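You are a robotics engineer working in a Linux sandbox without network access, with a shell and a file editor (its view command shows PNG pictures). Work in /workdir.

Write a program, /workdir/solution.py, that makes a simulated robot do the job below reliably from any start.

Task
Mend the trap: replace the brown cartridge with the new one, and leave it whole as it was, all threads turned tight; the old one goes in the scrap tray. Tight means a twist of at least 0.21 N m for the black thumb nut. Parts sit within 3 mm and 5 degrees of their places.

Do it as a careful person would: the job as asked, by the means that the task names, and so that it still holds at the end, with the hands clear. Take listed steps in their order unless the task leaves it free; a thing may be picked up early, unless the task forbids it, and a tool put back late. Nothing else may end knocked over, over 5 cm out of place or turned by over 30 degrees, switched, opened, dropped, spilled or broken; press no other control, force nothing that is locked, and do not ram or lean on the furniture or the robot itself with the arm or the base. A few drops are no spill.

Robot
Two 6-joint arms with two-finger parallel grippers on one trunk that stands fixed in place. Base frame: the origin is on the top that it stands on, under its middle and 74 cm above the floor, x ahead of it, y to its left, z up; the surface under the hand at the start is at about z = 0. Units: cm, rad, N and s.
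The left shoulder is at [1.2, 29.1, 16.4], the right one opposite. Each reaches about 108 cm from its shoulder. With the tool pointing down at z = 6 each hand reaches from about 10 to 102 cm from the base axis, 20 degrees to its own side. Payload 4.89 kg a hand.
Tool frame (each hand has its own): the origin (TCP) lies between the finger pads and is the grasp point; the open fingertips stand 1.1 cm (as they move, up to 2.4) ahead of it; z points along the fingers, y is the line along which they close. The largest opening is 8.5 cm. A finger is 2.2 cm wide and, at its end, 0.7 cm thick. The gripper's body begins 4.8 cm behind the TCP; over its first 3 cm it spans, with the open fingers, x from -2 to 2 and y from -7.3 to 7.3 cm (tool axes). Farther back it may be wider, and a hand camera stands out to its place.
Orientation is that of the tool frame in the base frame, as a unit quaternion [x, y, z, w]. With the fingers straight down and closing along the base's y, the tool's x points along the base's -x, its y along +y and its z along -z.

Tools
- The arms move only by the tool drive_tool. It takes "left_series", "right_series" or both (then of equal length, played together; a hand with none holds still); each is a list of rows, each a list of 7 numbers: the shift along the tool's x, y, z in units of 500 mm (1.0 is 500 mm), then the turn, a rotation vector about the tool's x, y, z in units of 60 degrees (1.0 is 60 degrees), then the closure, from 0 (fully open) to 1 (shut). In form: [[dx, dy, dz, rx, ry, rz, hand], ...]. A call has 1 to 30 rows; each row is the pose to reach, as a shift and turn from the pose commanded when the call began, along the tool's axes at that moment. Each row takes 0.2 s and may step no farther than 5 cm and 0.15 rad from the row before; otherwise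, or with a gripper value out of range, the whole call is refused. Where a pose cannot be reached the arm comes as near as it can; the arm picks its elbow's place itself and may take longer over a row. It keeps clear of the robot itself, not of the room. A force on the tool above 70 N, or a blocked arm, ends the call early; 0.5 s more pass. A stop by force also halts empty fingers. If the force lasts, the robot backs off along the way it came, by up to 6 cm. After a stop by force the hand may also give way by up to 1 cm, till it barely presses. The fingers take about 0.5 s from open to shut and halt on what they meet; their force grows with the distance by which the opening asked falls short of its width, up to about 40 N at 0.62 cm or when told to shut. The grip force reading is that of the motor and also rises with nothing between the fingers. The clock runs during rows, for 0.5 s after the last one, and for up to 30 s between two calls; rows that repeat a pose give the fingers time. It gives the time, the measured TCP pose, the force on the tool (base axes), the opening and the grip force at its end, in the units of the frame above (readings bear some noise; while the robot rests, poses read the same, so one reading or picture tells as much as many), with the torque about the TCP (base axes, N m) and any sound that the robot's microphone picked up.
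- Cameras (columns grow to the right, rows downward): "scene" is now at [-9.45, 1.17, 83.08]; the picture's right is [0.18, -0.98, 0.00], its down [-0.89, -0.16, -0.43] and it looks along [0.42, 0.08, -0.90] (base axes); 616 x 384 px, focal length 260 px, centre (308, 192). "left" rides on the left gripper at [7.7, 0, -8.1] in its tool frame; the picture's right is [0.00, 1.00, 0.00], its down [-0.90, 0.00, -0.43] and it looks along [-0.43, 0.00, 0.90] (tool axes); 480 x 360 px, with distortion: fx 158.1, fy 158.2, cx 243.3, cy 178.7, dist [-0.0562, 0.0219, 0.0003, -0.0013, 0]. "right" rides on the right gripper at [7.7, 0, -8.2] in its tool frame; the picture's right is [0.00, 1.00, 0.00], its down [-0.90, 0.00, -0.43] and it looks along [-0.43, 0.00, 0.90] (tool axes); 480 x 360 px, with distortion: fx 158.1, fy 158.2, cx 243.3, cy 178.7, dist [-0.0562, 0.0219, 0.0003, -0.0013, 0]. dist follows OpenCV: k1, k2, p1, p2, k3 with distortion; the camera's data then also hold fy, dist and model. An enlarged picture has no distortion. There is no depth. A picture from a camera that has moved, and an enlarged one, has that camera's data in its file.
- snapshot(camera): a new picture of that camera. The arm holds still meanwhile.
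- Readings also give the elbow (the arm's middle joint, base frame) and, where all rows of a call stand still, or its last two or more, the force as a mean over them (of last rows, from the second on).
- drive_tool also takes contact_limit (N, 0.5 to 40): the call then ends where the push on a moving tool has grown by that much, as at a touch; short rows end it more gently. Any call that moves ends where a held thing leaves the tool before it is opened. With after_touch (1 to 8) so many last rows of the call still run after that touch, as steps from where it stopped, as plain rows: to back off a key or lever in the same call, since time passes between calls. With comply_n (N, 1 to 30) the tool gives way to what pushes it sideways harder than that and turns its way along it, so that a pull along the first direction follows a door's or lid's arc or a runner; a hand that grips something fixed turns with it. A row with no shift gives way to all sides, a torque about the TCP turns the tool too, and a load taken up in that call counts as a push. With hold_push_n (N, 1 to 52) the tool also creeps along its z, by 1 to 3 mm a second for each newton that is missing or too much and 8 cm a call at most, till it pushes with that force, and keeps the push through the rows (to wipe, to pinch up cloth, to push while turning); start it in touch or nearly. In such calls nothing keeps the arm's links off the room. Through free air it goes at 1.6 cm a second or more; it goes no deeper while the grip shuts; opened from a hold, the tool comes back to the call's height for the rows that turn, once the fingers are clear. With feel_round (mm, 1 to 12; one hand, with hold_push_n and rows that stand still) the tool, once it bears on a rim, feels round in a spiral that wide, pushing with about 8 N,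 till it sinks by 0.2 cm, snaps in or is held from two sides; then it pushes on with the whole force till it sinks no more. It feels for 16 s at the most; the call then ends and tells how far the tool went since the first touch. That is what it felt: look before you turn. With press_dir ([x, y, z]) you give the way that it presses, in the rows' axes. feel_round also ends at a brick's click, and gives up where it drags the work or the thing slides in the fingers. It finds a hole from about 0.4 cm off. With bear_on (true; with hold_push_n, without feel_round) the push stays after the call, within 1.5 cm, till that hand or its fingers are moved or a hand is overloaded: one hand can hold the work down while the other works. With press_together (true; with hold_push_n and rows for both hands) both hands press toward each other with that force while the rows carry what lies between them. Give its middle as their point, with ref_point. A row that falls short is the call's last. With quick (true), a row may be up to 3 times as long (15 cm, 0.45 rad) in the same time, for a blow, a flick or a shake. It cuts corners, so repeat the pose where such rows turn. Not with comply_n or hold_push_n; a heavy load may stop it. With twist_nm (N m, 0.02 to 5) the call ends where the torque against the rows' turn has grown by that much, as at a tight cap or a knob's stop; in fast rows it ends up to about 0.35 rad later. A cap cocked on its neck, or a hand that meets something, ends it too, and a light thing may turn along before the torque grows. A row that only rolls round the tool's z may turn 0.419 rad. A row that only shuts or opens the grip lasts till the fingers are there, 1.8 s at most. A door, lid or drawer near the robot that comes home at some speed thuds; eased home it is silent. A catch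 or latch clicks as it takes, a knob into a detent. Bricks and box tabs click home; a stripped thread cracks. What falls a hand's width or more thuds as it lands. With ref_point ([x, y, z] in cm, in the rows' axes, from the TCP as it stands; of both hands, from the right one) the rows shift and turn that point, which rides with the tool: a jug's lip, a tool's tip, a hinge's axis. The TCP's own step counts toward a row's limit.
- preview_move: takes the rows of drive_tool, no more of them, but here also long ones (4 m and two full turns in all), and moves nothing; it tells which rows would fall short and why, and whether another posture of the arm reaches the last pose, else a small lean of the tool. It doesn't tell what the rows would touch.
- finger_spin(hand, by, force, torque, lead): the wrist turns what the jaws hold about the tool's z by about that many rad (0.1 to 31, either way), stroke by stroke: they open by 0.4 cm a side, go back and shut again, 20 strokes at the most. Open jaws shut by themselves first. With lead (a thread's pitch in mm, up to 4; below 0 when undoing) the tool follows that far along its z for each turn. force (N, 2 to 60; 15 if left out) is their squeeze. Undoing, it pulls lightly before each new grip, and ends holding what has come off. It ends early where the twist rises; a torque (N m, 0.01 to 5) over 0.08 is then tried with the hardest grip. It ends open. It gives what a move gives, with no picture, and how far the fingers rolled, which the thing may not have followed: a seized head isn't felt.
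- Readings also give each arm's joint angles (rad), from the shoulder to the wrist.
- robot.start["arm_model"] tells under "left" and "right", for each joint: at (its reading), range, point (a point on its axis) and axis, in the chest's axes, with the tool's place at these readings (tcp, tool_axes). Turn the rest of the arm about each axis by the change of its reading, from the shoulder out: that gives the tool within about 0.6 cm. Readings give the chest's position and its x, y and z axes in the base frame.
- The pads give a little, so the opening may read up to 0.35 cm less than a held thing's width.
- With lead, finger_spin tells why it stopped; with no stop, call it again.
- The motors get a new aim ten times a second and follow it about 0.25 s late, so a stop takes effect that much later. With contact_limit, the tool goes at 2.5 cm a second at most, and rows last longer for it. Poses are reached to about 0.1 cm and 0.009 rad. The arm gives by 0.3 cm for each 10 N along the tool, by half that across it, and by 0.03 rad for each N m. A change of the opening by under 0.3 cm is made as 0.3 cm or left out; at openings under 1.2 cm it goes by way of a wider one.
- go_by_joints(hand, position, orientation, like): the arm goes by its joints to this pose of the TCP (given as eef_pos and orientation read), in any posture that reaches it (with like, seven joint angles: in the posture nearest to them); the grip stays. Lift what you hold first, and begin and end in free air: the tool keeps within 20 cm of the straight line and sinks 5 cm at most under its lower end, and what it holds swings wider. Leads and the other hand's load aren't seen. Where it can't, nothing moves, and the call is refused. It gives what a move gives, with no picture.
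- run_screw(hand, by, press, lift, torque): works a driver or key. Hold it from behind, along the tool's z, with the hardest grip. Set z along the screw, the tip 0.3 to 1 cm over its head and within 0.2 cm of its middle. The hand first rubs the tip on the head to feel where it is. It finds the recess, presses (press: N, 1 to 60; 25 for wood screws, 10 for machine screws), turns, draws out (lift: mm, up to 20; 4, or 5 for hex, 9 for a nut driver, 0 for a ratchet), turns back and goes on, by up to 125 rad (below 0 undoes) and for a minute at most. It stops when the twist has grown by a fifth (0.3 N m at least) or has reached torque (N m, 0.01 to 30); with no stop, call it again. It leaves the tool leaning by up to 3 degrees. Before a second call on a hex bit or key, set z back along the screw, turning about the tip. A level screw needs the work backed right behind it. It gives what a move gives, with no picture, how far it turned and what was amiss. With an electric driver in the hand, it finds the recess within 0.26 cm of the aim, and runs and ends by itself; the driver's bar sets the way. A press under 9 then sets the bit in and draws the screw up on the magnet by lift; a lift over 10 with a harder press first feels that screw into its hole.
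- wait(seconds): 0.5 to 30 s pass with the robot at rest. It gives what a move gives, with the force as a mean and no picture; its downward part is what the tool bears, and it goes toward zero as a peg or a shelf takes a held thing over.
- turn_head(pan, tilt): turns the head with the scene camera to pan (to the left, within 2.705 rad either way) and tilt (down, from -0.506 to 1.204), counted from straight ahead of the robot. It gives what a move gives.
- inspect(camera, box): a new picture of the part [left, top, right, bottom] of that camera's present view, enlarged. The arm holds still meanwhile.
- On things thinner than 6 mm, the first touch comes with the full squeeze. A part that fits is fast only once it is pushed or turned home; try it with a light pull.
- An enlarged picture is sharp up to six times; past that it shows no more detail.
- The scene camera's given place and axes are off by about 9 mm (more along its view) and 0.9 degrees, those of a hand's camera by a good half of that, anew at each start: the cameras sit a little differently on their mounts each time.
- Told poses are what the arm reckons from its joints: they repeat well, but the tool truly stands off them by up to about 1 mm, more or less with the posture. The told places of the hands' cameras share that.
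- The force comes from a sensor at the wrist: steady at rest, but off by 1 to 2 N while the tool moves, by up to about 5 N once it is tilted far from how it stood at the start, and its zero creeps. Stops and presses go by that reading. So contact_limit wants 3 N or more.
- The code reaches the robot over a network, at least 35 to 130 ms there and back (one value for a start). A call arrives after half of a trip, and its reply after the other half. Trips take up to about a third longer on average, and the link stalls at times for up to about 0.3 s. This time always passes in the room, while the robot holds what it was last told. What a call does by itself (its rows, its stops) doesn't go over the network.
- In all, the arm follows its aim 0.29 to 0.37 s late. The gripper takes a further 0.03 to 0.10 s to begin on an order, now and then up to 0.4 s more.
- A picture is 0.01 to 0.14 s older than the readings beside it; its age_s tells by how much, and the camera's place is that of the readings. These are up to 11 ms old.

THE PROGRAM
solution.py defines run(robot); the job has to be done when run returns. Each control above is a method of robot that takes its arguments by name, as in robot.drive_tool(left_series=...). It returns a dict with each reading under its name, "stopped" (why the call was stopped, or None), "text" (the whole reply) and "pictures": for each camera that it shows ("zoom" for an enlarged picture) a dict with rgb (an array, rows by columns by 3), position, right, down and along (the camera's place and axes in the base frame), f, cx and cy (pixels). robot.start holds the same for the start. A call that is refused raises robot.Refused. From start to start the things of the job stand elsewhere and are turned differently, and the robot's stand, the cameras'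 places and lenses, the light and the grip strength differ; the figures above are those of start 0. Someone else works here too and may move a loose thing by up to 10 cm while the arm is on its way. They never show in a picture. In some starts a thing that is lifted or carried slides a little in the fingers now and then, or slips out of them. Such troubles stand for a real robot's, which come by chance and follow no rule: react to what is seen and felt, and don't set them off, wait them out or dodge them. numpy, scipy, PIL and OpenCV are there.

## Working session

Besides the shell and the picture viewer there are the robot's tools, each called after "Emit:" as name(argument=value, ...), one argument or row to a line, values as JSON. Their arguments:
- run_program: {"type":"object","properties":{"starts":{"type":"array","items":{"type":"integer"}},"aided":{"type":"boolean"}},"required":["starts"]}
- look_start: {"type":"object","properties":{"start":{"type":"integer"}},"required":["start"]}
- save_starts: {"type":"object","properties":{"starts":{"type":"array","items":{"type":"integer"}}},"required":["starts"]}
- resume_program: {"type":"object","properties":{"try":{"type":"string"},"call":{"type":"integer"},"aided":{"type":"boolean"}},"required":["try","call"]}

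Start 0 reads:
time: 0.0
left_eef_pos: [45.65, 13.06, 40.23]
left_orientation: [-0.001, 1.0, 0.0, -0.001]
left_contact_force: [0.0, 0.0, 0.0]
left_torque: [0.0, 0.0, 0.0]
left_width: 8.52
left_finger_force: 0.1
left_joint angles: [0.354, -0.037, 0.0, 1.464, 1.428, 1.571, 0.354]
left_elbow: [4.28, 41.89, 58.9]
right_eef_pos: [50.44, -24.57, 33.5]
right_orientation: [0.0, 1.0, 0.0, 0.0]
right_contact_force: [0.0, 0.0, 0.0]
right_torque: [0.0, 0.0, 0.0]
right_width: 8.52
right_finger_force: 0.2
right_joint angles: [0.089, -0.079, 0.0, 1.677, 1.599, 1.571, 0.089]
right_elbow: [2.6, -41.61, 58.8]
chest position: [0.01, -0.0, 16.4]
chest axes: [[1.0, 0.0, 0.0], [0.0, 1.0, 0.0], [0.0, 0.0, 1.0]]
head pan, tilt: [0.178, 1.129]
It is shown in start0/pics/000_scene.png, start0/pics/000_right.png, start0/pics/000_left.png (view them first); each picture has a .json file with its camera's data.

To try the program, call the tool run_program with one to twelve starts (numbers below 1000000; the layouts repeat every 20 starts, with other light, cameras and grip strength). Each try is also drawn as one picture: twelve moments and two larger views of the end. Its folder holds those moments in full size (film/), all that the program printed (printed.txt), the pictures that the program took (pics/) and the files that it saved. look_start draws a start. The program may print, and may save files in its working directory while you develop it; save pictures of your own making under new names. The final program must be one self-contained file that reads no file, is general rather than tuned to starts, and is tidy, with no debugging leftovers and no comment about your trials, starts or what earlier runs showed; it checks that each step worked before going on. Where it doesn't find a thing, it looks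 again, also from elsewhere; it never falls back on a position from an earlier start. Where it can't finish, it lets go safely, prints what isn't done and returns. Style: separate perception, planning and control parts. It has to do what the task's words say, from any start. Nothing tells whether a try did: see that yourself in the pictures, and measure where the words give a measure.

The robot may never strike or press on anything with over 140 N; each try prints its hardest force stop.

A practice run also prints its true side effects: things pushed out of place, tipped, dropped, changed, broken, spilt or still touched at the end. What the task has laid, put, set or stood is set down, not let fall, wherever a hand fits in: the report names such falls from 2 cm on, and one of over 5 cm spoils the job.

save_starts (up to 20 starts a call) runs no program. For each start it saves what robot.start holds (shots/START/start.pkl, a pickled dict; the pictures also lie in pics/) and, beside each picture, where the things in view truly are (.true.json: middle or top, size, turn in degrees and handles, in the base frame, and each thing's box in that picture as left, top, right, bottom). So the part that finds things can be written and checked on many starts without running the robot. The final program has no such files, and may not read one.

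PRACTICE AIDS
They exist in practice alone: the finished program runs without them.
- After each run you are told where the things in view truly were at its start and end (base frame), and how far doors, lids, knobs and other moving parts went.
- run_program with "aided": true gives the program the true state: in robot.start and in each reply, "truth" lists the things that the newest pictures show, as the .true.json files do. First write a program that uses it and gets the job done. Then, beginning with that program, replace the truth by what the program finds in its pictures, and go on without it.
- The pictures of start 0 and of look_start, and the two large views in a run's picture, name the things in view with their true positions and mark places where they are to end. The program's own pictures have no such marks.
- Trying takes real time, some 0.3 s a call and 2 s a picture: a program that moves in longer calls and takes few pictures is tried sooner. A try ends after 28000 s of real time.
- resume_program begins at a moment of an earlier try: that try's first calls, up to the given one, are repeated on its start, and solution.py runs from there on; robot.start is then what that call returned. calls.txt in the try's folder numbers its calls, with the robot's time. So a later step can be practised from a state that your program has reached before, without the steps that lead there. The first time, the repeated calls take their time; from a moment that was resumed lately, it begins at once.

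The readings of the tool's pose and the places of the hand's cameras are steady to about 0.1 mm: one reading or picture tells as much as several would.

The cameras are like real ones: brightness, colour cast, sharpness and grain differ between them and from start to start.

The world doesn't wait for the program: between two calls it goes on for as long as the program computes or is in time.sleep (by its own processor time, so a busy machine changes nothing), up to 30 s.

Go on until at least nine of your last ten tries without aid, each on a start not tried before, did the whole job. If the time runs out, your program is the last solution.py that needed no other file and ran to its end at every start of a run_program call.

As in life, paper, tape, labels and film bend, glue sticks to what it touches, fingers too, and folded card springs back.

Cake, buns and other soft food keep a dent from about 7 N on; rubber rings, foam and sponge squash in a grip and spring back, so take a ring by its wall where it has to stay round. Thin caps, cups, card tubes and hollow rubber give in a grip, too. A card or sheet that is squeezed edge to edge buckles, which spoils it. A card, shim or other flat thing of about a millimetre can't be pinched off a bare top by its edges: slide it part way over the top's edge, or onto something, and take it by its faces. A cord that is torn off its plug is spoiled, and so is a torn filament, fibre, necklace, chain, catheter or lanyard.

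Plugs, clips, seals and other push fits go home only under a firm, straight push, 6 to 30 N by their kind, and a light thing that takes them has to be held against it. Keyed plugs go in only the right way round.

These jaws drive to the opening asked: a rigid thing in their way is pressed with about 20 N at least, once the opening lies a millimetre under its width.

```bash
cd /workdir; ls -laR . | head -50; cat start0/pics/*.json; nproc; free -g; python3 --version; pip list 2>/dev/null
```

```text
.:
total 16
drwxr-xr-x  4 agent agent 4096 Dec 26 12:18 .
drwxr-xr-x 22 root  root  4096 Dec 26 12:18 ..
drwxr-xr-x  2 agent agent 4096 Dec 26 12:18 pics
drwxr-xr-x  3 agent agent 4096 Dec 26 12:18 start0

./pics:
total 8
drwxr-xr-x 2 agent agent 4096 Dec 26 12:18 .
drwxr-xr-x 4 agent agent 4096 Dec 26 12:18 ..

./start0:
total 12
drwxr-xr-x 3 agent agent 4096 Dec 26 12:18 .
drwxr-xr-x 4 agent agent 4096 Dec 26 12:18 ..
drwxr-xr-x 2 agent agent 4096 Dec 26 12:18 pics

./start0/pics:
total 816
drwxr-xr-x 2 agent agent   4096 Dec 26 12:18 .
drwxr-xr-x 3 agent agent   4096 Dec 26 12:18 ..
-rw-r--r-- 1 agent agent    271 Jan  1  1970 000_left.json
-rw-r--r-- 1 agent agent 228198 Jan  1  1970 000_left.png
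-rw-r--r-- 1 agent agent    270 Jan  1  1970 000_right.json
-rw-r--r-- 1 agent agent 238701 Jan  1  1970 000_right.png
-rw-r--r-- 1 agent agent    192 Jan  1  1970 000_scene.json
-rw-r--r-- 1 agent agent 341654 Jan  1  1970 000_scene.png
{"position": [37.99, 13.06, 48.41], "right": [-0.0014, 1.0, 0.0001], "down": [0.9039, 0.0013, 0.4278], "along": [0.4278, 0.0007, -0.9039], "f": 158.1, "cx": 243.3, "cy": 178.7, "fy": 158.2, "dist": [-0.0562, 0.0219, 0.0003, -0.0013, 0], "model": "radial", "age_s": 0.049}{"position": [42.77, -24.56, 41.57], "right": [-0.0001, 1.0, 0.0003], "down": [0.9035, -0.0, 0.4286], "along": [0.4286, 0.0003, -0.9035], "f": 158.1, "cx": 243.3, "cy": 178.7, "fy": 158.2, "dist": [-0.0562, 0.0219, 0.0003, -0.0013, 0], "model": "radial", "age_s": 0.049}{"position": [-9.45, 1.17, 83.08], "right": [0.1763, -0.9843, 0.0], "down": [-0.8902, -0.1594, -0.4267], "along": [0.42, 0.0752, -0.9044], "f": 260.2, "cx": 308.0, "cy": 192.0, "age_s": 0.035}2
               total        used        free      shared  buff/cache   available
Mem:               3           0           3           0           0           3
Swap:              0           0           0
Python 3.13.15
```

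View /workdir/start0/pics/000_scene.png

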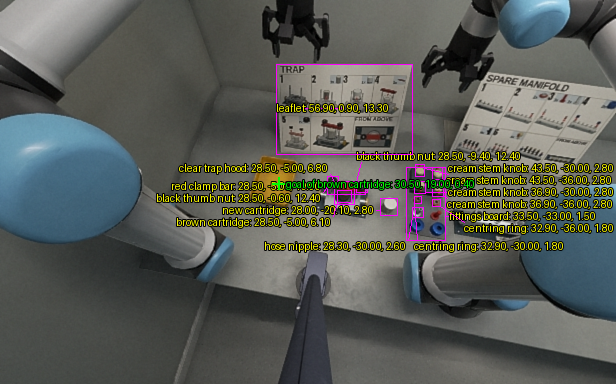

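View /workdir/start0/pics/000_right.png

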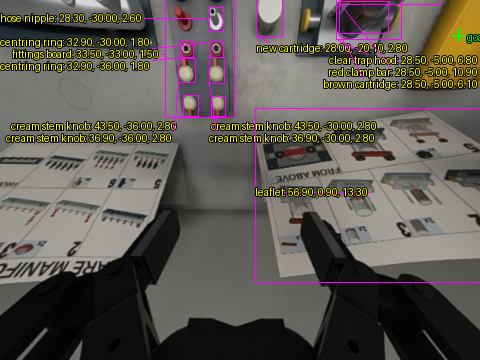

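View /workdir/start0/pics/000_left.png

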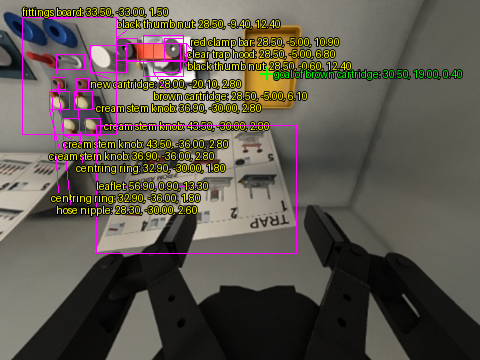

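Emit:
save_starts(
  starts=[0,1,2,3,4,5,6,7,8,9,10,11,12,13,14,15,16,17,18,19],
)

```text
shots/0: start.pkl, pics/000_scene.true.json, pics/000_right.true.json, pics/000_left.true.json
shots/1: start.pkl, pics/000_scene.true.json, pics/000_right.true.json, pics/000_left.true.json
shots/2: start.pkl, pics/000_scene.true.json, pics/000_right.true.json, pics/000_left.true.json
shots/3: start.pkl, pics/000_scene.true.json, pics/000_right.true.json, pics/000_left.true.json
shots/4: start.pkl, pics/000_scene.true.json, pics/000_right.true.json, pics/000_left.true.json
shots/5: start.pkl, pics/000_scene.true.json, pics/000_right.true.json, pics/000_left.true.json
shots/6: start.pkl, pics/000_scene.true.json, pics/000_right.true.json, pics/000_left.true.json
shots/7: start.pkl, pics/000_scene.true.json, pics/000_right.true.json, pics/000_left.true.json
shots/8: start.pkl, pics/000_scene.true.json, pics/000_right.true.json, pics/000_left.true.json
shots/9: start.pkl, pics/000_scene.true.json, pics/000_right.true.json, pics/000_left.true.json
shots/10: start.pkl, pics/000_scene.true.json, pics/000_right.true.json, pics/000_left.true.json
shots/11: start.pkl, pics/000_scene.true.json, pics/000_right.true.json, pics/000_left.true.json
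shots/12: start.pkl, pics/000_scene.true.json, pics/000_right.true.json, pics/000_left.true.json
shots/13: start.pkl, pics/000_scene.true.json, pics/000_right.true.json, pics/000_left.true.json
shots/14: start.pkl, pics/000_scene.true.json, pics/000_right.true.json, pics/000_left.true.json
shots/15: start.pkl, pics/000_scene.true.json, pics/000_right.true.json, pics/000_left.true.json
shots/16: start.pkl, pics/000_scene.true.json, pics/000_right.true.json, pics/000_left.true.json
shots/17: start.pkl, pics/000_scene.true.json, pics/000_right.true.json, pics/000_left.true.json
shots/18: start.pkl, pics/000_scene.true.json, pics/000_right.true.json, pics/000_left.true.json
shots/19: start.pkl, pics/000_scene.true.json, pics/000_right.true.json, pics/000_left.true.json
```

```bash
cd /workdir; ls -R shots/0; cat shots/0/pics/000_scene.true.json; echo; python3 -c "
import pickle
d=pickle.load(open('shots/0/start.pkl','rb'))
for k,v in d.items():
    if k=='pictures':
        for c,p in v.items(): print(c,{a:(b if a!='rgb' else b.shape) for a,b in p.items()})
    else: print(k,':',v)
"; python3 -c "import numpy,scipy,cv2,PIL;print(numpy.__version__,scipy.__version__,cv2.__version__,PIL.__version__)"; python3 -c "import matplotlib" ; python3 -c "import sklearn"; python3 -c "import torch"
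```

```text
shots/0:
pics
start.pkl

shots/0/pics:
000_left.json
000_left.png
000_left.true.json
000_right.json
000_right.png
000_right.true.json
000_scene.json
000_scene.png
000_scene.true.json
{"time_s": 0.0, "things": [{"name": "new cartridge", "centre": [28.0, -20.1, 2.8], "size": [4.0, 4.0, 5.5], "yaw": 31.0, "tilt": 0, "foot_top_z": [0.0, 5.5], "box": [380, 198, 397, 215]}, {"name": "clear trap hood", "centre": [28.5, -5.0, 6.8], "size": [5.8, 5.8, 7.0], "yaw": -90.0, "tilt": 0, "foot_top_z": [3.3, 10.3], "box": [334, 181, 354, 204]}, {"name": "red clamp bar", "centre": [28.5, -5.0, 10.9], "size": [11.6, 2.4, 1.2], "yaw": -90.0, "tilt": 0, "foot_top_z": [10.3, 11.5], "box": [327, 181, 365, 194]}, {"name": "black thumb nut", "centre": [28.5, -0.6, 12.4], "size": [3.0, 3.0, 1.8], "yaw": -90.0, "tilt": 0, "foot_top_z": [11.5, 13.3], "box": [327, 176, 338, 187]}, {"name": "black thumb nut", "centre": [28.5, -9.4, 12.4], "size": [3.0, 3.0, 1.8], "yaw": -90.0, "tilt": 0, "foot_top_z": [11.5, 13.3], "box": [356, 181, 367, 192]}, {"name": "brown cartridge", "centre": [28.5, -5.0, 6.1], "size": [4.0, 4.0, 5.5], "yaw": -90.0, "tilt": 0, "foot_top_z": [3.3, 8.8], "box": [337, 190, 351, 202]}, {"name": "scrap tray", "top": [30.5, 19.0, 0.4], "size": [12.4, 16.4], "yaw": -90.0}, {"name": "cream stem knob", "centre": [43.5, -30.0, 2.8], "size": [2.9, 4.0, 3.9], "yaw": 90.0, "tilt": 0, "foot_top_z": [0.8, 4.7], "box": [415, 164, 424, 176]}, {"name": "cream stem knob", "centre": [43.5, -36.0, 2.8], "size": [2.9, 4.0, 3.9], "yaw": 90.0, "tilt": 0, "foot_top_z": [0.8, 4.7], "box": [432, 167, 442, 179]}, {"name": "cream stem knob", "centre": [36.9, -30.0, 2.8], "size": [2.9, 4.0, 3.9], "yaw": -90.0, "tilt": 0, "foot_top_z": [0.8, 4.7], "box": [414, 181, 425, 193]}, {"name": "cream stem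 knob", "centre": [36.9, -36.0, 2.8], "size": [2.9, 4.0, 3.9], "yaw": -90.0, "tilt": 0, "foot_top_z": [0.8, 4.7], "box": [432, 184, 443, 196]}, {"name": "leaflet", "centre": [56.9, 0.9, 13.3], "size": [42.0, 19.3, 26.5], "yaw": -80.0, "tilt": 0, "foot_top_z": [0.0, 26.5], "box": [276, 64, 412, 154]}, {"name": "fittings board", "centre": [33.5, -33.0, 1.5], "size": [12.4, 25.0, 2.9], "yaw": -90.0, "tilt": 0, "foot_top_z": [0.0, 2.9], "box": [406, 167, 445, 240]}, {"name": "centring ring", "centre": [32.9, -30.0, 1.8], "size": [2.6, 2.6, 1.2], "yaw": -90.0, "tilt": 0, "foot_top_z": [1.2, 2.4], "box": [414, 196, 421, 203]}, {"name": "centring ring", "centre": [32.9, -36.0, 1.8], "size": [2.6, 2.6, 1.2], "yaw": -90.0, "tilt": 0, "foot_top_z": [1.2, 2.4], "box": [432, 199, 440, 206]}, {"name": "hose nipple", "centre": [28.3, -30.0, 2.6], "size": [2.7, 2.7, 4.0], "yaw": -90.0, "tilt": 0, "foot_top_z": [0.6, 4.6], "box": [412, 207, 423, 217]}]}
stopped : None
text : time: 0.0
left_eef_pos: [45.65, 13.06, 40.23]
left_orientation: [-0.001, 1.0, 0.0, -0.001]
left_contact_force: [0.0, 0.0, 0.0]
left_torque: [0.0, 0.0, 0.0]
left_width: 8.52
left_finger_force: 0.1
left_joint angles: [0.354, -0.037, 0.0, 1.464, 1.428, 1.571, 0.354]
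left_elbow: [4.28, 41.89, 58.9]
right_eef_pos: [50.44, -24.57, 33.5]
right_orientation: [0.0, 1.0, 0.0, 0.0]
right_contact_force: [0.0, 0.0, 0.0]
right_torque: [0.0, 0.0, 0.0]
right_width: 8.52
right_finger_force: 0.2
right_joint angles: [0.089, -0.079, 0.0, 1.677, 1.599, 1.571, 0.089]
right_elbow: [2.6, -41.61, 58.8]
chest position: [0.01, -0.0, 16.4]
chest axes: [[1.0, 0.0, 0.0], [0.0, 1.0, 0.0], [0.0, 0.0, 1.0]]
head pan, tilt: [0.178, 1.129]
time : 0.0
left_eef_pos : [45.65, 13.06, 40.23]
left_orientation : [-0.001, 1.0, 0.0, -0.001]
left_contact_force : [0.0, 0.0, 0.0]
left_torque : [0.0, 0.0, 0.0]
left_width : 8.52
left_finger_force : 0.1
left_joint angles : [0.354, -0.037, 0.0, 1.464, 1.428, 1.571, 0.354]
left_elbow : [4.28, 41.89, 58.9]
right_eef_pos : [50.44, -24.57, 33.5]
right_orientation : [0.0, 1.0, 0.0, 0.0]
right_contact_force : [0.0, 0.0, 0.0]
right_torque : [0.0, 0.0, 0.0]
right_width : 8.52
right_finger_force : 0.2
right_joint angles : [0.089, -0.079, 0.0, 1.677, 1.599, 1.571, 0.089]
right_elbow : [2.6, -41.61, 58.8]
chest position : [0.01, -0.0, 16.4]
chest axes : [[1.0, 0.0, 0.0], [0.0, 1.0, 0.0], [0.0, 0.0, 1.0]]
head pan, tilt : [0.178, 1.129]
scene {'position': array([-9.45,  1.17, 83.08]), 'right': array([ 0.1763, -0.9843,  0.    ]), 'down': array([-0.8902, -0.1594, -0.4267]), 'along': array([ 0.42  ,  0.0752, -0.9044]), 'f': 260.2, 'cx': 308.0, 'cy': 192.0, 'age_s': 0.035, 'rgb': (384, 616, 3)}
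right {'position': array([ 42.77, -24.56,  41.57]), 'right': array([-1.e-04,  1.e+00,  3.e-04]), 'down': array([ 0.9035, -0.    ,  0.4286]), 'along': array([ 4.286e-01,  3.000e-04, -9.035e-01]), 'f': 158.1, 'cx': 243.3, 'cy': 178.7, 'fy': 158.2, 'dist': array([-0.0562,  0.0219,  0.0003, -0.0013,  0.    ]), 'model': 'radial', 'age_s': 0.049, 'rgb': (360, 480, 3)}
left {'position': array([37.99, 13.06, 48.41]), 'right': array([-1.4e-03,  1.0e+00,  1.0e-04]), 'down': array([0.9039, 0.0013, 0.4278]), 'along': array([ 4.278e-01,  7.000e-04, -9.039e-01]), 'f': 158.1, 'cx': 243.3, 'cy': 178.7, 'fy': 158.2, 'dist': array([-0.0562,  0.0219,  0.0003, -0.0013,  0.    ]), 'model': 'radial', 'age_s': 0.049, 'rgb': (360, 480, 3)}
arm_model : {'left': {'at': [0.3536, -0.03665, 0.0, 1.46451, 1.42716, 1.57027, 0.35465], 'range': [[-2.96706, 2.96706], [-1.65806, 1.95477], [0.0, 0.0], [0.03491, 2.86234], [-1.15192, 4.76475], [-2.96706, 2.96706], [-3.05433, 3.05433]], 'point': [[6.0, 42.0, 0.0], [1.22, 29.05, 0.0], [1.22, 29.05, 0.0], [4.29, 41.88, 42.47], [40.69, 28.45, 48.06], [36.3, 16.53, 48.06], [45.67, 13.07, 38.05]], 'axis': [[0.0, 0.0, -1.0], [0.3463, 0.9381, 0.0], [0.0, 0.0, 0.0], [0.3463, 0.9381, 0.0], [-0.3463, -0.9381, 0.0], [0.9381, -0.3463, -0.0008], [0.0009, 0.0002, 1.0]], 'slides': [False, False, False, False, False, False, False], 'tcp': [45.66, 13.07, 23.85], 'tool_axes': [[-1.0, -0.001, 0.0009], [-0.001, 1.0, -0.0002], [-0.0009, -0.0002, -1.0]]}, 'right': {'at': [0.08919, -0.07924, 0.0, 1.67726, 1.59785, 1.5708, 0.08919], 'range': [[-2.96706, 2.96706], [-1.65806, 1.95477], [0.0, 0.0], [0.03491, 2.86234], [-1.15192, 4.76475], [-2.96706, 2.96706], [-3.05433, 3.05433]], 'point': [[6.0, -42.0, 0.0], [4.77, -28.25, 0.0], [4.77, -28.25, 0.0], [2.58, -41.6, 42.37], [41.61, -38.11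, 41.3], [40.48, -25.46, 41.3], [50.44, -24.57, 31.3]], 'axis': [[0.0, 0.0, 1.0], [-0.089, 0.996, 0.0], [0.0, 0.0, 0.0], [-0.089, 0.996, 0.0], [0.089, -0.996, 0.0], [-0.996, -0.089, 0.0001], [-0.0001, 0.0, -1.0]], 'slides': [False, False, False, False, False, False, False], 'tcp': [50.44, -24.57, 17.1], 'tool_axes': [[-1.0, 0.0001, 0.0001], [0.0001, 1.0, 0.0], [-0.0001, 0.0, -1.0]]}}
2.3.5 1.16.1 4.12.0 12.3.0Traceback (most recent call last):
  File "<string>", line 1, in <module>
    import matplotlib
ModuleNotFoundError: No module named 'matplotlib'
Traceback (most recent call last):
  File "<string>", line 1, in <module>
    import sklearn
ModuleNotFoundError: No module named 'sklearn'
Traceback (most recent call last):
  File "<string>", line 1, in <module>
    import torch
ModuleNotFoundError: No module named 'torch'
```

```bash
cd /workdir; mkdir -p tmp; cat > tmp/sheet.py <<'E'
import pickle,cv2,numpy as np,json,sys
for cam,cols in (('scene',3),):
  for part in range(2):
    ims=[]
    for s in range(part*10,part*10+10):
        d=pickle.load(open(f'shots/{s}/start.pkl','rb'))
        im=d['pictures'][cam]['rgb'][:,:,::-1].copy()
        cv2.putText(im,str(s),(5,25),0,0.9,(0,255,255),2)
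        ims.append(im)
    while len(ims)%cols: ims.append(np.zeros_like(ims[0]))
    cv2.imwrite(f'tmp/sheet_{cam}{part}.png',np.vstack([np.hstack(ims[i:i+cols]) for i in range(0,len(ims),cols)]))
for s in range(20):
    d=pickle.load(open(f'shots/{s}/start.pkl','rb'))
    th={}
    for cam in('scene','left','right'):
        for t in json.load(open(f'shots/{s}/pics/000_{cam}.true.json'))['things']:
            th[(t['name'],tuple(t.get('centre',t.get('top'))))]=t
    print('---',s,d['left_eef_pos'],d['right_eef_pos'],d['chest position'],d['head pan, tilt'],d['pictures']['scene']['position'],d['pictures']['scene']['f'],d['pictures']['left']['f'])
    for (n,c),t in sorted(th.items()):
        if n in('cream stem knob','centring ring','hose nipple'):continue
        print('   ',n,c,t['size'],t['yaw'])
E
python3 tmp/sheet.py
```

```text
--- 0 [45.65, 13.06, 40.23] [50.44, -24.57, 33.5] [0.01, -0.0, 16.4] [0.178, 1.129] [-9.45  1.17 83.08] 260.2 158.1
    black thumb nut (28.5, -9.4, 12.4) [3.0, 3.0, 1.8] -90.0
    black thumb nut (28.5, -0.6, 12.4) [3.0, 3.0, 1.8] -90.0
    brown cartridge (28.5, -5.0, 6.1) [4.0, 4.0, 5.5] -90.0
    clear trap hood (28.5, -5.0, 6.8) [5.8, 5.8, 7.0] -90.0
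    fittings board (33.5, -33.0, 1.5) [12.4, 25.0, 2.9] -90.0
    leaflet (56.9, 0.9, 13.3) [42.0, 19.3, 26.5] -80.0
    new cartridge (28.0, -20.1, 2.8) [4.0, 4.0, 5.5] 31.0
    red clamp bar (28.5, -5.0, 10.9) [11.6, 2.4, 1.2] -90.0
    scrap tray (30.5, 19.0, 0.4) [12.4, 16.4] -90.0
--- 1 [54.62, 12.88, 33.23] [62.6, -33.15, 32.4] [-0.0, 0.0, 16.4] [0.161, 1.058] [-8.87  1.16 83.57] 275.9 158.1
    black thumb nut (28.5, -9.4, 12.4) [3.0, 3.0, 1.8] -90.0
    black thumb nut (28.5, -0.6, 12.4) [3.0, 3.0, 1.8] -90.0
    brown cartridge (28.5, -5.0, 6.1) [4.0, 4.0, 5.5] -90.0
    clear trap hood (28.5, -5.0, 6.8) [5.8, 5.8, 7.0] -90.0
    fittings board (33.5, -33.0, 1.5) [12.4, 25.0, 2.9] -90.0
    leaflet (61.7, -10.8, 13.3) [42.0, 19.3, 26.5] -91.0
    leaflet (61.9, -62.0, 13.3) [42.0, 19.3, 26.5] -90.0
    new cartridge (40.0, -12.2, 2.8) [4.0, 4.0, 5.5] 8.0
    red clamp bar (28.5, -5.0, 10.9) [11.6, 2.4, 1.2] -90.0
    scrap tray (30.5, 19.0, 0.4) [12.4, 16.4] -90.0
    scrap tray (30.5, 19.0, 2.0) [13.0, 17.0, 4.0] -90.0
--- 2 [53.54, 16.97, 35.41] [61.33, -24.53, 32.1] [0.0, 0.0, 16.4] [0.208, 1.103] [-9.28  1.42 83.25] 307.1 158.1
    black thumb nut (28.5, -9.4, 12.4) [3.0, 3.0, 1.8] -90.0
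    black thumb nut (28.5, -0.6, 12.4) [3.0, 3.0, 1.8] -90.0
    brown cartridge (28.5, -5.0, 6.1) [4.0, 4.0, 5.5] -90.0
    clear trap hood (28.5, -5.0, 6.8) [5.8, 5.8, 7.0] -90.0
    fittings board (33.5, -33.0, 1.5) [12.4, 25.0, 2.9] -90.0
    leaflet (60.1, -7.2, 13.3) [42.0, 19.3, 26.5] -93.0
    new cartridge (41.7, -5.6, 2.8) [4.0, 4.0, 5.5] -87.0
    red clamp bar (28.5, -5.0, 10.9) [11.6, 2.4, 1.2] -90.0
    scrap tray (30.5, 19.0, 0.4) [12.4, 16.4] -90.0
    scrap tray (30.5, 19.0, 2.0) [13.0, 17.0, 4.0] -90.0
--- 3 [55.12, 10.39, 32.32] [56.23, -35.4, 33.03] [-0.01, -0.01, 16.4] [0.209, 1.063] [-8.98  1.49 83.53] 250.4 158.1
    black thumb nut (28.5, -9.4, 12.4) [3.0, 3.0, 1.8] -90.0
    black thumb nut (28.5, -0.6, 12.4) [3.0, 3.0, 1.8] -90.0
    brown cartridge (28.5, -5.0, 6.1) [4.0, 4.0, 5.5] -90.0
    clear trap hood (28.5, -5.0, 6.8) [5.8, 5.8, 7.0] -90.0
    fittings board (33.5, -33.0, 1.5) [12.4, 25.0, 2.9] -90.0
    leaflet (51.8, 2.9, 13.3) [42.0, 19.3, 26.5] -86.0
    leaflet (61.9, -62.0, 13.3) [42.0, 19.3, 26.5] -90.0
    new cartridge (31.8, -22.0, 2.8) [4.0, 4.0, 5.5] -147.0
    red clamp bar (28.5, -5.0, 10.9) [11.6, 2.4, 1.2] -90.0
    scrap tray (30.5, 19.0, 0.4) [12.4, 16.4] -90.0
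--- 4 [53.81, 15.76, 34.82] [51.74, -21.72, 41.31] [-0.0, -0.03, 16.38] [0.194, 1.103] [-9.26  1.33 83.25] 303.8 158.1
    black thumb nut (28.5, -9.4, 12.4) [3.0, 3.0, 1.8] -90.0
    black thumb nut (28.5, -0.6, 12.4) [3.0, 3.0, 1.8] -90.0
    brown cartridge (28.5, -5.0, 6.1) [4.0, 4.0, 5.5] -90.0
    clear trap hood (28.5, -5.0, 6.8) [5.8, 5.8, 7.0] -90.0
    fittings board (33.5, -33.0, 1.5) [12.4, 25.0, 2.9] -90.0
    leaflet (59.4, -13.8, 13.3) [42.0, 19.3, 26.5] -93.0
    new cartridge (39.4, -5.3, 2.8) [4.0, 4.0, 5.5] 163.0
    red clamp bar (28.5, -5.0, 10.9) [11.6, 2.4, 1.2] -90.0
    scrap tray (30.5, 19.0, 0.4) [12.4, 16.4] -90.0
    scrap tray (30.5, 19.0, 2.0) [13.0, 17.0, 4.0] -90.0
--- 5 [54.4, 13.99, 32.41] [54.43, -28.07, 34.49] [0.0, 0.0, 16.4] [-0.175, 1.122] [-9.39 -1.16 83.12] 269.4 158.1
    black thumb nut (28.5, -9.4, 12.4) [3.0, 3.0, 1.8] -90.0
    black thumb nut (28.5, -0.6, 12.4) [3.0, 3.0, 1.8] -90.0
    brown cartridge (28.5, -5.0, 6.1) [4.0, 4.0, 5.5] -90.0
    clear trap hood (28.5, -5.0, 6.8) [5.8, 5.8, 7.0] -90.0
    fittings board (33.5, -33.0, 1.5) [12.4, 25.0, 2.9] -90.0
    leaflet (61.1, 6.5, 13.3) [42.0, 19.3, 26.5] -92.0
    new cartridge (6.6, -11.2, 2.8) [4.0, 4.0, 5.5] 131.0
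    red clamp bar (28.5, -5.0, 10.9) [11.6, 2.4, 1.2] -90.0
    scrap tray (30.5, 19.0, 0.4) [12.4, 16.4] -90.0
    scrap tray (30.5, 19.0, 2.0) [13.0, 17.0, 4.0] -90.0
--- 6 [55.1, 10.54, 31.1] [60.47, -34.31, 31.66] [0.0, 0.0, 16.41] [0.14, 1.105] [-9.22  0.96 83.24] 246.2 158.1
    black thumb nut (28.5, -9.4, 12.4) [3.0, 3.0, 1.8] -90.0
    black thumb nut (28.5, -0.6, 12.4) [3.0, 3.0, 1.8] -90.0
    brown cartridge (28.5, -5.0, 6.1) [4.0, 4.0, 5.5] -90.0
    clear trap hood (28.5, -5.0, 6.8) [5.8, 5.8, 7.0] -90.0
    fittings board (33.5, -33.0, 1.5) [12.4, 25.0, 2.9] -90.0
    leaflet (59.6, -0.6, 13.3) [42.0, 19.3, 26.5] -92.0
    leaflet (61.9, -62.0, 13.3) [42.0, 19.3, 26.5] -90.0
    new cartridge (40.3, -16.9, 2.8) [4.0, 4.0, 5.5] 77.0
    red clamp bar (28.5, -5.0, 10.9) [11.6, 2.4, 1.2] -90.0
    scrap tray (30.5, 19.0, 0.4) [12.4, 16.4] -90.0
    scrap tray (30.5, 19.0, 2.0) [13.0, 17.0, 4.0] -90.0
--- 7 [55.8, 36.2, 37.97] [53.44, -17.16, 38.28] [-0.02, -0.01, 16.4] [0.269, 1.11] [-9.45  1.81 83.2 ] 289.8 158.1
    black thumb nut (23.5, -4.4, 12.4) [3.0, 3.0, 1.8] -90.0
    black thumb nut (23.5, 4.4, 12.4) [3.0, 3.0, 1.8] -90.0
    brown cartridge (23.5, 0.0, 6.1) [4.0, 4.0, 5.5] -90.0
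    clear trap hood (23.5, 0.0, 6.8) [5.8, 5.8, 7.0] -90.0
    fittings board (28.5, -28.0, 1.5) [12.4, 25.0, 2.9] -90.0
    leaflet (51.6, 8.7, 13.3) [42.0, 19.3, 26.5] -75.0
    new cartridge (23.5, 12.3, 2.8) [4.0, 4.0, 5.5] -87.0
    red clamp bar (23.5, 0.0, 10.9) [11.6, 2.4, 1.2] -90.0
    scrap tray (25.5, 24.0, 0.4) [12.4, 16.4] -90.0
--- 8 [53.58, 16.65, 36.93] [46.75, -31.0, 40.91] [-0.0, 0.0, 16.39] [0.122, 1.072] [-8.93  0.86 83.48] 252.1 158.1
    black thumb nut (28.5, -9.4, 12.4) [3.0, 3.0, 1.8] -90.0
    black thumb nut (28.5, -0.6, 12.4) [3.0, 3.0, 1.8] -90.0
    brown cartridge (28.5, -5.0, 6.1) [4.0, 4.0, 5.5] -90.0
    clear trap hood (28.5, -5.0, 6.8) [5.8, 5.8, 7.0] -90.0
    fittings board (33.5, -33.0, 1.5) [12.4, 25.0, 2.9] -90.0
    leaflet (52.1, 0.4, 13.3) [42.0, 19.3, 26.5] -85.0
    new cartridge (14.3, -19.8, 2.8) [4.0, 4.0, 5.5] 23.0
    red clamp bar (28.5, -5.0, 10.9) [11.6, 2.4, 1.2] -90.0
    scrap tray (30.5, 19.0, 0.4) [12.4, 16.4] -90.0
    scrap tray (30.5, 19.0, 2.0) [13.0, 17.0, 4.0] -90.0
--- 9 [51.92, 21.2, 40.62] [52.33, -20.21, 39.67] [0.01, 0.01, 16.41] [0.215, 1.147] [-9.64  1.38 82.97] 296.3 158.1
    black thumb nut (23.5, -4.4, 12.4) [3.0, 3.0, 1.8] -90.0
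    black thumb nut (23.5, 4.4, 12.4) [3.0, 3.0, 1.8] -90.0
    brown cartridge (23.5, 0.0, 6.1) [4.0, 4.0, 5.5] -90.0
    clear trap hood (23.5, 0.0, 6.8) [5.8, 5.8, 7.0] -90.0
    fittings board (28.5, -28.0, 1.5) [12.4, 25.0, 2.9] -90.0
    leaflet (45.8, 1.9, 13.3) [42.0, 19.3, 26.5] -91.0
    new cartridge (11.8, -12.2, 2.8) [4.0, 4.0, 5.5] -94.0
    red clamp bar (23.5, 0.0, 10.9) [11.6, 2.4, 1.2] -90.0
    scrap tray (25.5, 24.0, 0.4) [12.4, 16.4] -90.0
--- 10 [50.85, 23.73, 32.87] [59.19, -23.22, 30.8] [-0.0, 0.02, 16.39] [0.321, 1.157] [-9.79  2.07 82.59] 281.6 158.1
    black thumb nut (23.5, -4.4, 12.4) [3.0, 3.0, 1.8] -90.0
    black thumb nut (23.5, 4.4, 12.4) [3.0, 3.0, 1.8] -90.0
    brown cartridge (23.5, 0.0, 6.1) [4.0, 4.0, 5.5] -90.0
    clear trap hood (23.5, 0.0, 6.8) [5.8, 5.8, 7.0] -90.0
    fittings board (28.5, -28.0, 1.5) [12.4, 25.0, 2.9] -90.0
    leaflet (51.8, 2.8, 13.3) [42.0, 19.3, 26.5] -96.0
    leaflet (56.9, -57.0, 13.3) [42.0, 19.3, 26.5] -90.0
    new cartridge (26.2, -15.5, 2.8) [4.0, 4.0, 5.5] 112.0
    red clamp bar (23.5, 0.0, 10.9) [11.6, 2.4, 1.2] -90.0
    scrap tray (25.5, 24.0, 0.4) [12.4, 16.4] -90.0
    scrap tray (25.5, 24.0, 2.0) [13.0, 17.0, 4.0] -90.0
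--- 11 [54.1, 50.34, 35.62] [55.84, -5.55, 34.05] [0.01, -0.0, 16.4] [0.717, 1.115] [-10.9    4.45  83.17] 292.4 158.1
    black thumb nut (23.5, 0.6, 12.4) [3.0, 3.0, 1.8] -90.0
    black thumb nut (23.5, 9.4, 12.4) [3.0, 3.0, 1.8] -90.0
    brown cartridge (23.5, 5.0, 6.1) [4.0, 4.0, 5.5] -90.0
    clear trap hood (23.5, 5.0, 6.8) [5.8, 5.8, 7.0] -90.0
    fittings board (28.5, -23.0, 1.5) [12.4, 25.0, 2.9] -90.0
    leaflet (51.0, 8.0, 13.3) [42.0, 19.3, 26.5] -79.0
    new cartridge (15.5, 0.2, 2.8) [4.0, 4.0, 5.5] -22.0
    red clamp bar (23.5, 5.0, 10.9) [11.6, 2.4, 1.2] -90.0
    scrap tray (25.5, 29.0, 0.4) [12.4, 16.4] -90.0
--- 12 [48.38, 28.33, 37.14] [54.67, -12.71, 32.29] [-0.0, 0.0, 16.41] [0.012, 1.155] [-9.57  0.09 82.91] 243.2 158.1
    black thumb nut (23.5, -4.4, 12.4) [3.0, 3.0, 1.8] -90.0
    black thumb nut (23.5, 4.4, 12.4) [3.0, 3.0, 1.8] -90.0
    brown cartridge (23.5, 0.0, 6.1) [4.0, 4.0, 5.5] -90.0
    clear trap hood (23.5, 0.0, 6.8) [5.8, 5.8, 7.0] -90.0
    fittings board (28.5, -28.0, 1.5) [12.4, 25.0, 2.9] -90.0
    leaflet (48.8, 3.1, 13.3) [42.0, 19.3, 26.5] -94.0
    new cartridge (33.8, 4.1, 2.8) [4.0, 4.0, 5.5] -74.0
    red clamp bar (23.5, 0.0, 10.9) [11.6, 2.4, 1.2] -90.0
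    scrap tray (25.5, 24.0, 0.4) [12.4, 16.4] -90.0
    scrap tray (25.5, 24.0, 2.0) [13.0, 17.0, 4.0] -90.0
--- 13 [45.48, 13.4, 41.71] [49.66, -26.05, 35.9] [-0.0, 0.01, 16.39] [-0.054, 1.155] [-9.58 -0.35 82.9 ] 233.1 158.1
    black thumb nut (28.5, -9.4, 12.4) [3.0, 3.0, 1.8] -90.0
    black thumb nut (28.5, -0.6, 12.4) [3.0, 3.0, 1.8] -90.0
    brown cartridge (28.5, -5.0, 6.1) [4.0, 4.0, 5.5] -90.0
    clear trap hood (28.5, -5.0, 6.8) [5.8, 5.8, 7.0] -90.0
    fittings board (33.5, -33.0, 1.5) [12.4, 25.0, 2.9] -90.0
    leaflet (58.4, -16.0, 13.3) [42.0, 19.3, 26.5] -91.0
    new cartridge (16.7, -17.6, 2.8) [4.0, 4.0, 5.5] -60.0
    red clamp bar (28.5, -5.0, 10.9) [11.6, 2.4, 1.2] -90.0
    scrap tray (30.5, 19.0, 0.4) [12.4, 16.4] -90.0
--- 14 [50.78, 23.94, 36.51] [59.55, -25.75, 31.74] [0.0, 0.0, 16.41] [-0.07, 1.105] [-9.17 -0.48 83.24] 287.2 158.1
    black thumb nut (28.5, -9.4, 12.4) [3.0, 3.0, 1.8] -90.0
    black thumb nut (28.5, -0.6, 12.4) [3.0, 3.0, 1.8] -90.0
    brown cartridge (28.5, -5.0, 6.1) [4.0, 4.0, 5.5] -90.0
    clear trap hood (28.5, -5.0, 6.8) [5.8, 5.8, 7.0] -90.0
    fittings board (33.5, -33.0, 1.5) [12.4, 25.0, 2.9] -90.0
    leaflet (60.6, 0.4, 13.3) [42.0, 19.3, 26.5] -86.0
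    new cartridge (43.8, -0.2, 2.8) [4.0, 4.0, 5.5] 101.0
    red clamp bar (28.5, -5.0, 10.9) [11.6, 2.4, 1.2] -90.0
    scrap tray (30.5, 19.0, 0.4) [12.4, 16.4] -90.0
    scrap tray (30.5, 19.0, 2.0) [13.0, 17.0, 4.0] -90.0
--- 15 [59.42, 23.28, 31.68] [50.73, -24.03, 35.68] [-0.01, -0.0, 16.4] [0.166, 1.166] [-9.74  1.05 82.84] 278.1 158.1
    black thumb nut (28.5, -9.4, 12.4) [3.0, 3.0, 1.8] -90.0
    black thumb nut (28.5, -0.6, 12.4) [3.0, 3.0, 1.8] -90.0
    brown cartridge (28.5, -5.0, 6.1) [4.0, 4.0, 5.5] -90.0
    clear trap hood (28.5, -5.0, 6.8) [5.8, 5.8, 7.0] -90.0
    fittings board (33.5, -33.0, 1.5) [12.4, 25.0, 2.9] -90.0
    leaflet (59.2, 2.6, 13.3) [42.0, 19.3, 26.5] -95.0
    new cartridge (14.5, -12.2, 2.8) [4.0, 4.0, 5.5] -1.0
    red clamp bar (28.5, -5.0, 10.9) [11.6, 2.4, 1.2] -90.0
    scrap tray (30.5, 19.0, 0.4) [12.4, 16.4] -90.0
--- 16 [58.0, 17.56, 31.45] [51.32, -22.74, 39.61] [0.0, 0.01, 16.39] [0.086, 1.105] [-9.17  0.59 83.24] 318.4 158.1
    black thumb nut (28.5, -9.4, 12.4) [3.0, 3.0, 1.8] -90.0
    black thumb nut (28.5, -0.6, 12.4) [3.0, 3.0, 1.8] -90.0
    brown cartridge (28.5, -5.0, 6.1) [4.0, 4.0, 5.5] -90.0
    clear trap hood (28.5, -5.0, 6.8) [5.8, 5.8, 7.0] -90.0
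    fittings board (33.5, -33.0, 1.5) [12.4, 25.0, 2.9] -90.0
    leaflet (55.0, -3.3, 13.3) [42.0, 19.3, 26.5] -86.0
    new cartridge (37.5, -14.5, 2.8) [4.0, 4.0, 5.5] -118.0
    red clamp bar (28.5, -5.0, 10.9) [11.6, 2.4, 1.2] -90.0
    scrap tray (30.5, 19.0, 0.4) [12.4, 16.4] -90.0
    scrap tray (30.5, 19.0, 2.0) [13.0, 17.0, 4.0] -90.0
--- 17 [52.46, 46.29, 36.75] [47.12, -5.66, 39.04] [-0.01, -0.01, 16.41] [0.876, 1.182] [-12.02   4.78  82.74] 233.6 158.1
    black thumb nut (23.5, 0.6, 12.4) [3.0, 3.0, 1.8] -90.0
    black thumb nut (23.5, 9.4, 12.4) [3.0, 3.0, 1.8] -90.0
    brown cartridge (23.5, 5.0, 6.1) [4.0, 4.0, 5.5] -90.0
    clear trap hood (23.5, 5.0, 6.8) [5.8, 5.8, 7.0] -90.0
    fittings board (28.5, -23.0, 1.5) [12.4, 25.0, 2.9] -90.0
    leaflet (50.9, 14.0, 13.3) [42.0, 19.3, 26.5] -75.0
    new cartridge (11.5, -5.7, 2.8) [4.0, 4.0, 5.5] 124.0
    red clamp bar (23.5, 5.0, 10.9) [11.6, 2.4, 1.2] -90.0
    scrap tray (25.5, 29.0, 0.4) [12.4, 16.4] -90.0
--- 18 [53.19, 17.88, 39.54] [59.94, -42.19, 38.77] [-0.02, -0.01, 16.4] [-0.108, 1.04] [-8.69 -0.79 83.7 ] 287.1 158.1
    black thumb nut (28.5, -9.4, 12.4) [3.0, 3.0, 1.8] -90.0
    black thumb nut (28.5, -0.6, 12.4) [3.0, 3.0, 1.8] -90.0
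    brown cartridge (28.5, -5.0, 6.1) [4.0, 4.0, 5.5] -90.0
    clear trap hood (28.5, -5.0, 6.8) [5.8, 5.8, 7.0] -90.0
    leaflet (58.8, -1.0, 13.3) [42.0, 19.3, 26.5] -81.0
    leaflet (61.9, -62.0, 13.3) [42.0, 19.3, 26.5] -90.0
    new cartridge (22.5, -20.7, 2.8) [4.0, 4.0, 5.5] 172.0
    red clamp bar (28.5, -5.0, 10.9) [11.6, 2.4, 1.2] -90.0
    scrap tray (30.5, 19.0, 0.4) [12.4, 16.4] -90.0
    scrap tray (30.5, 19.0, 2.0) [13.0, 17.0, 4.0] -90.0
--- 19 [52.21, 20.68, 34.84] [51.87, -21.45, 33.56] [-0.01, -0.0, 16.41] [0.45, 0.932] [-8.68  3.55 84.54] 296.9 158.1
    black thumb nut (28.5, -9.4, 12.4) [3.0, 3.0, 1.8] -90.0
    black thumb nut (28.5, -0.6, 12.4) [3.0, 3.0, 1.8] -90.0
    brown cartridge (28.5, -5.0, 6.1) [4.0, 4.0, 5.5] -90.0
    clear trap hood (28.5, -5.0, 6.8) [5.8, 5.8, 7.0] -90.0
    fittings board (33.5, -33.0, 1.5) [12.4, 25.0, 2.9] -90.0
    leaflet (55.3, -0.9, 13.3) [42.0, 19.3, 26.5] -84.0
    new cartridge (38.7, 0.4, 2.8) [4.0, 4.0, 5.5] 94.0
    red clamp bar (28.5, -5.0, 10.9) [11.6, 2.4, 1.2] -90.0
    scrap tray (30.5, 19.0, 0.4) [12.4, 16.4] -90.0
```

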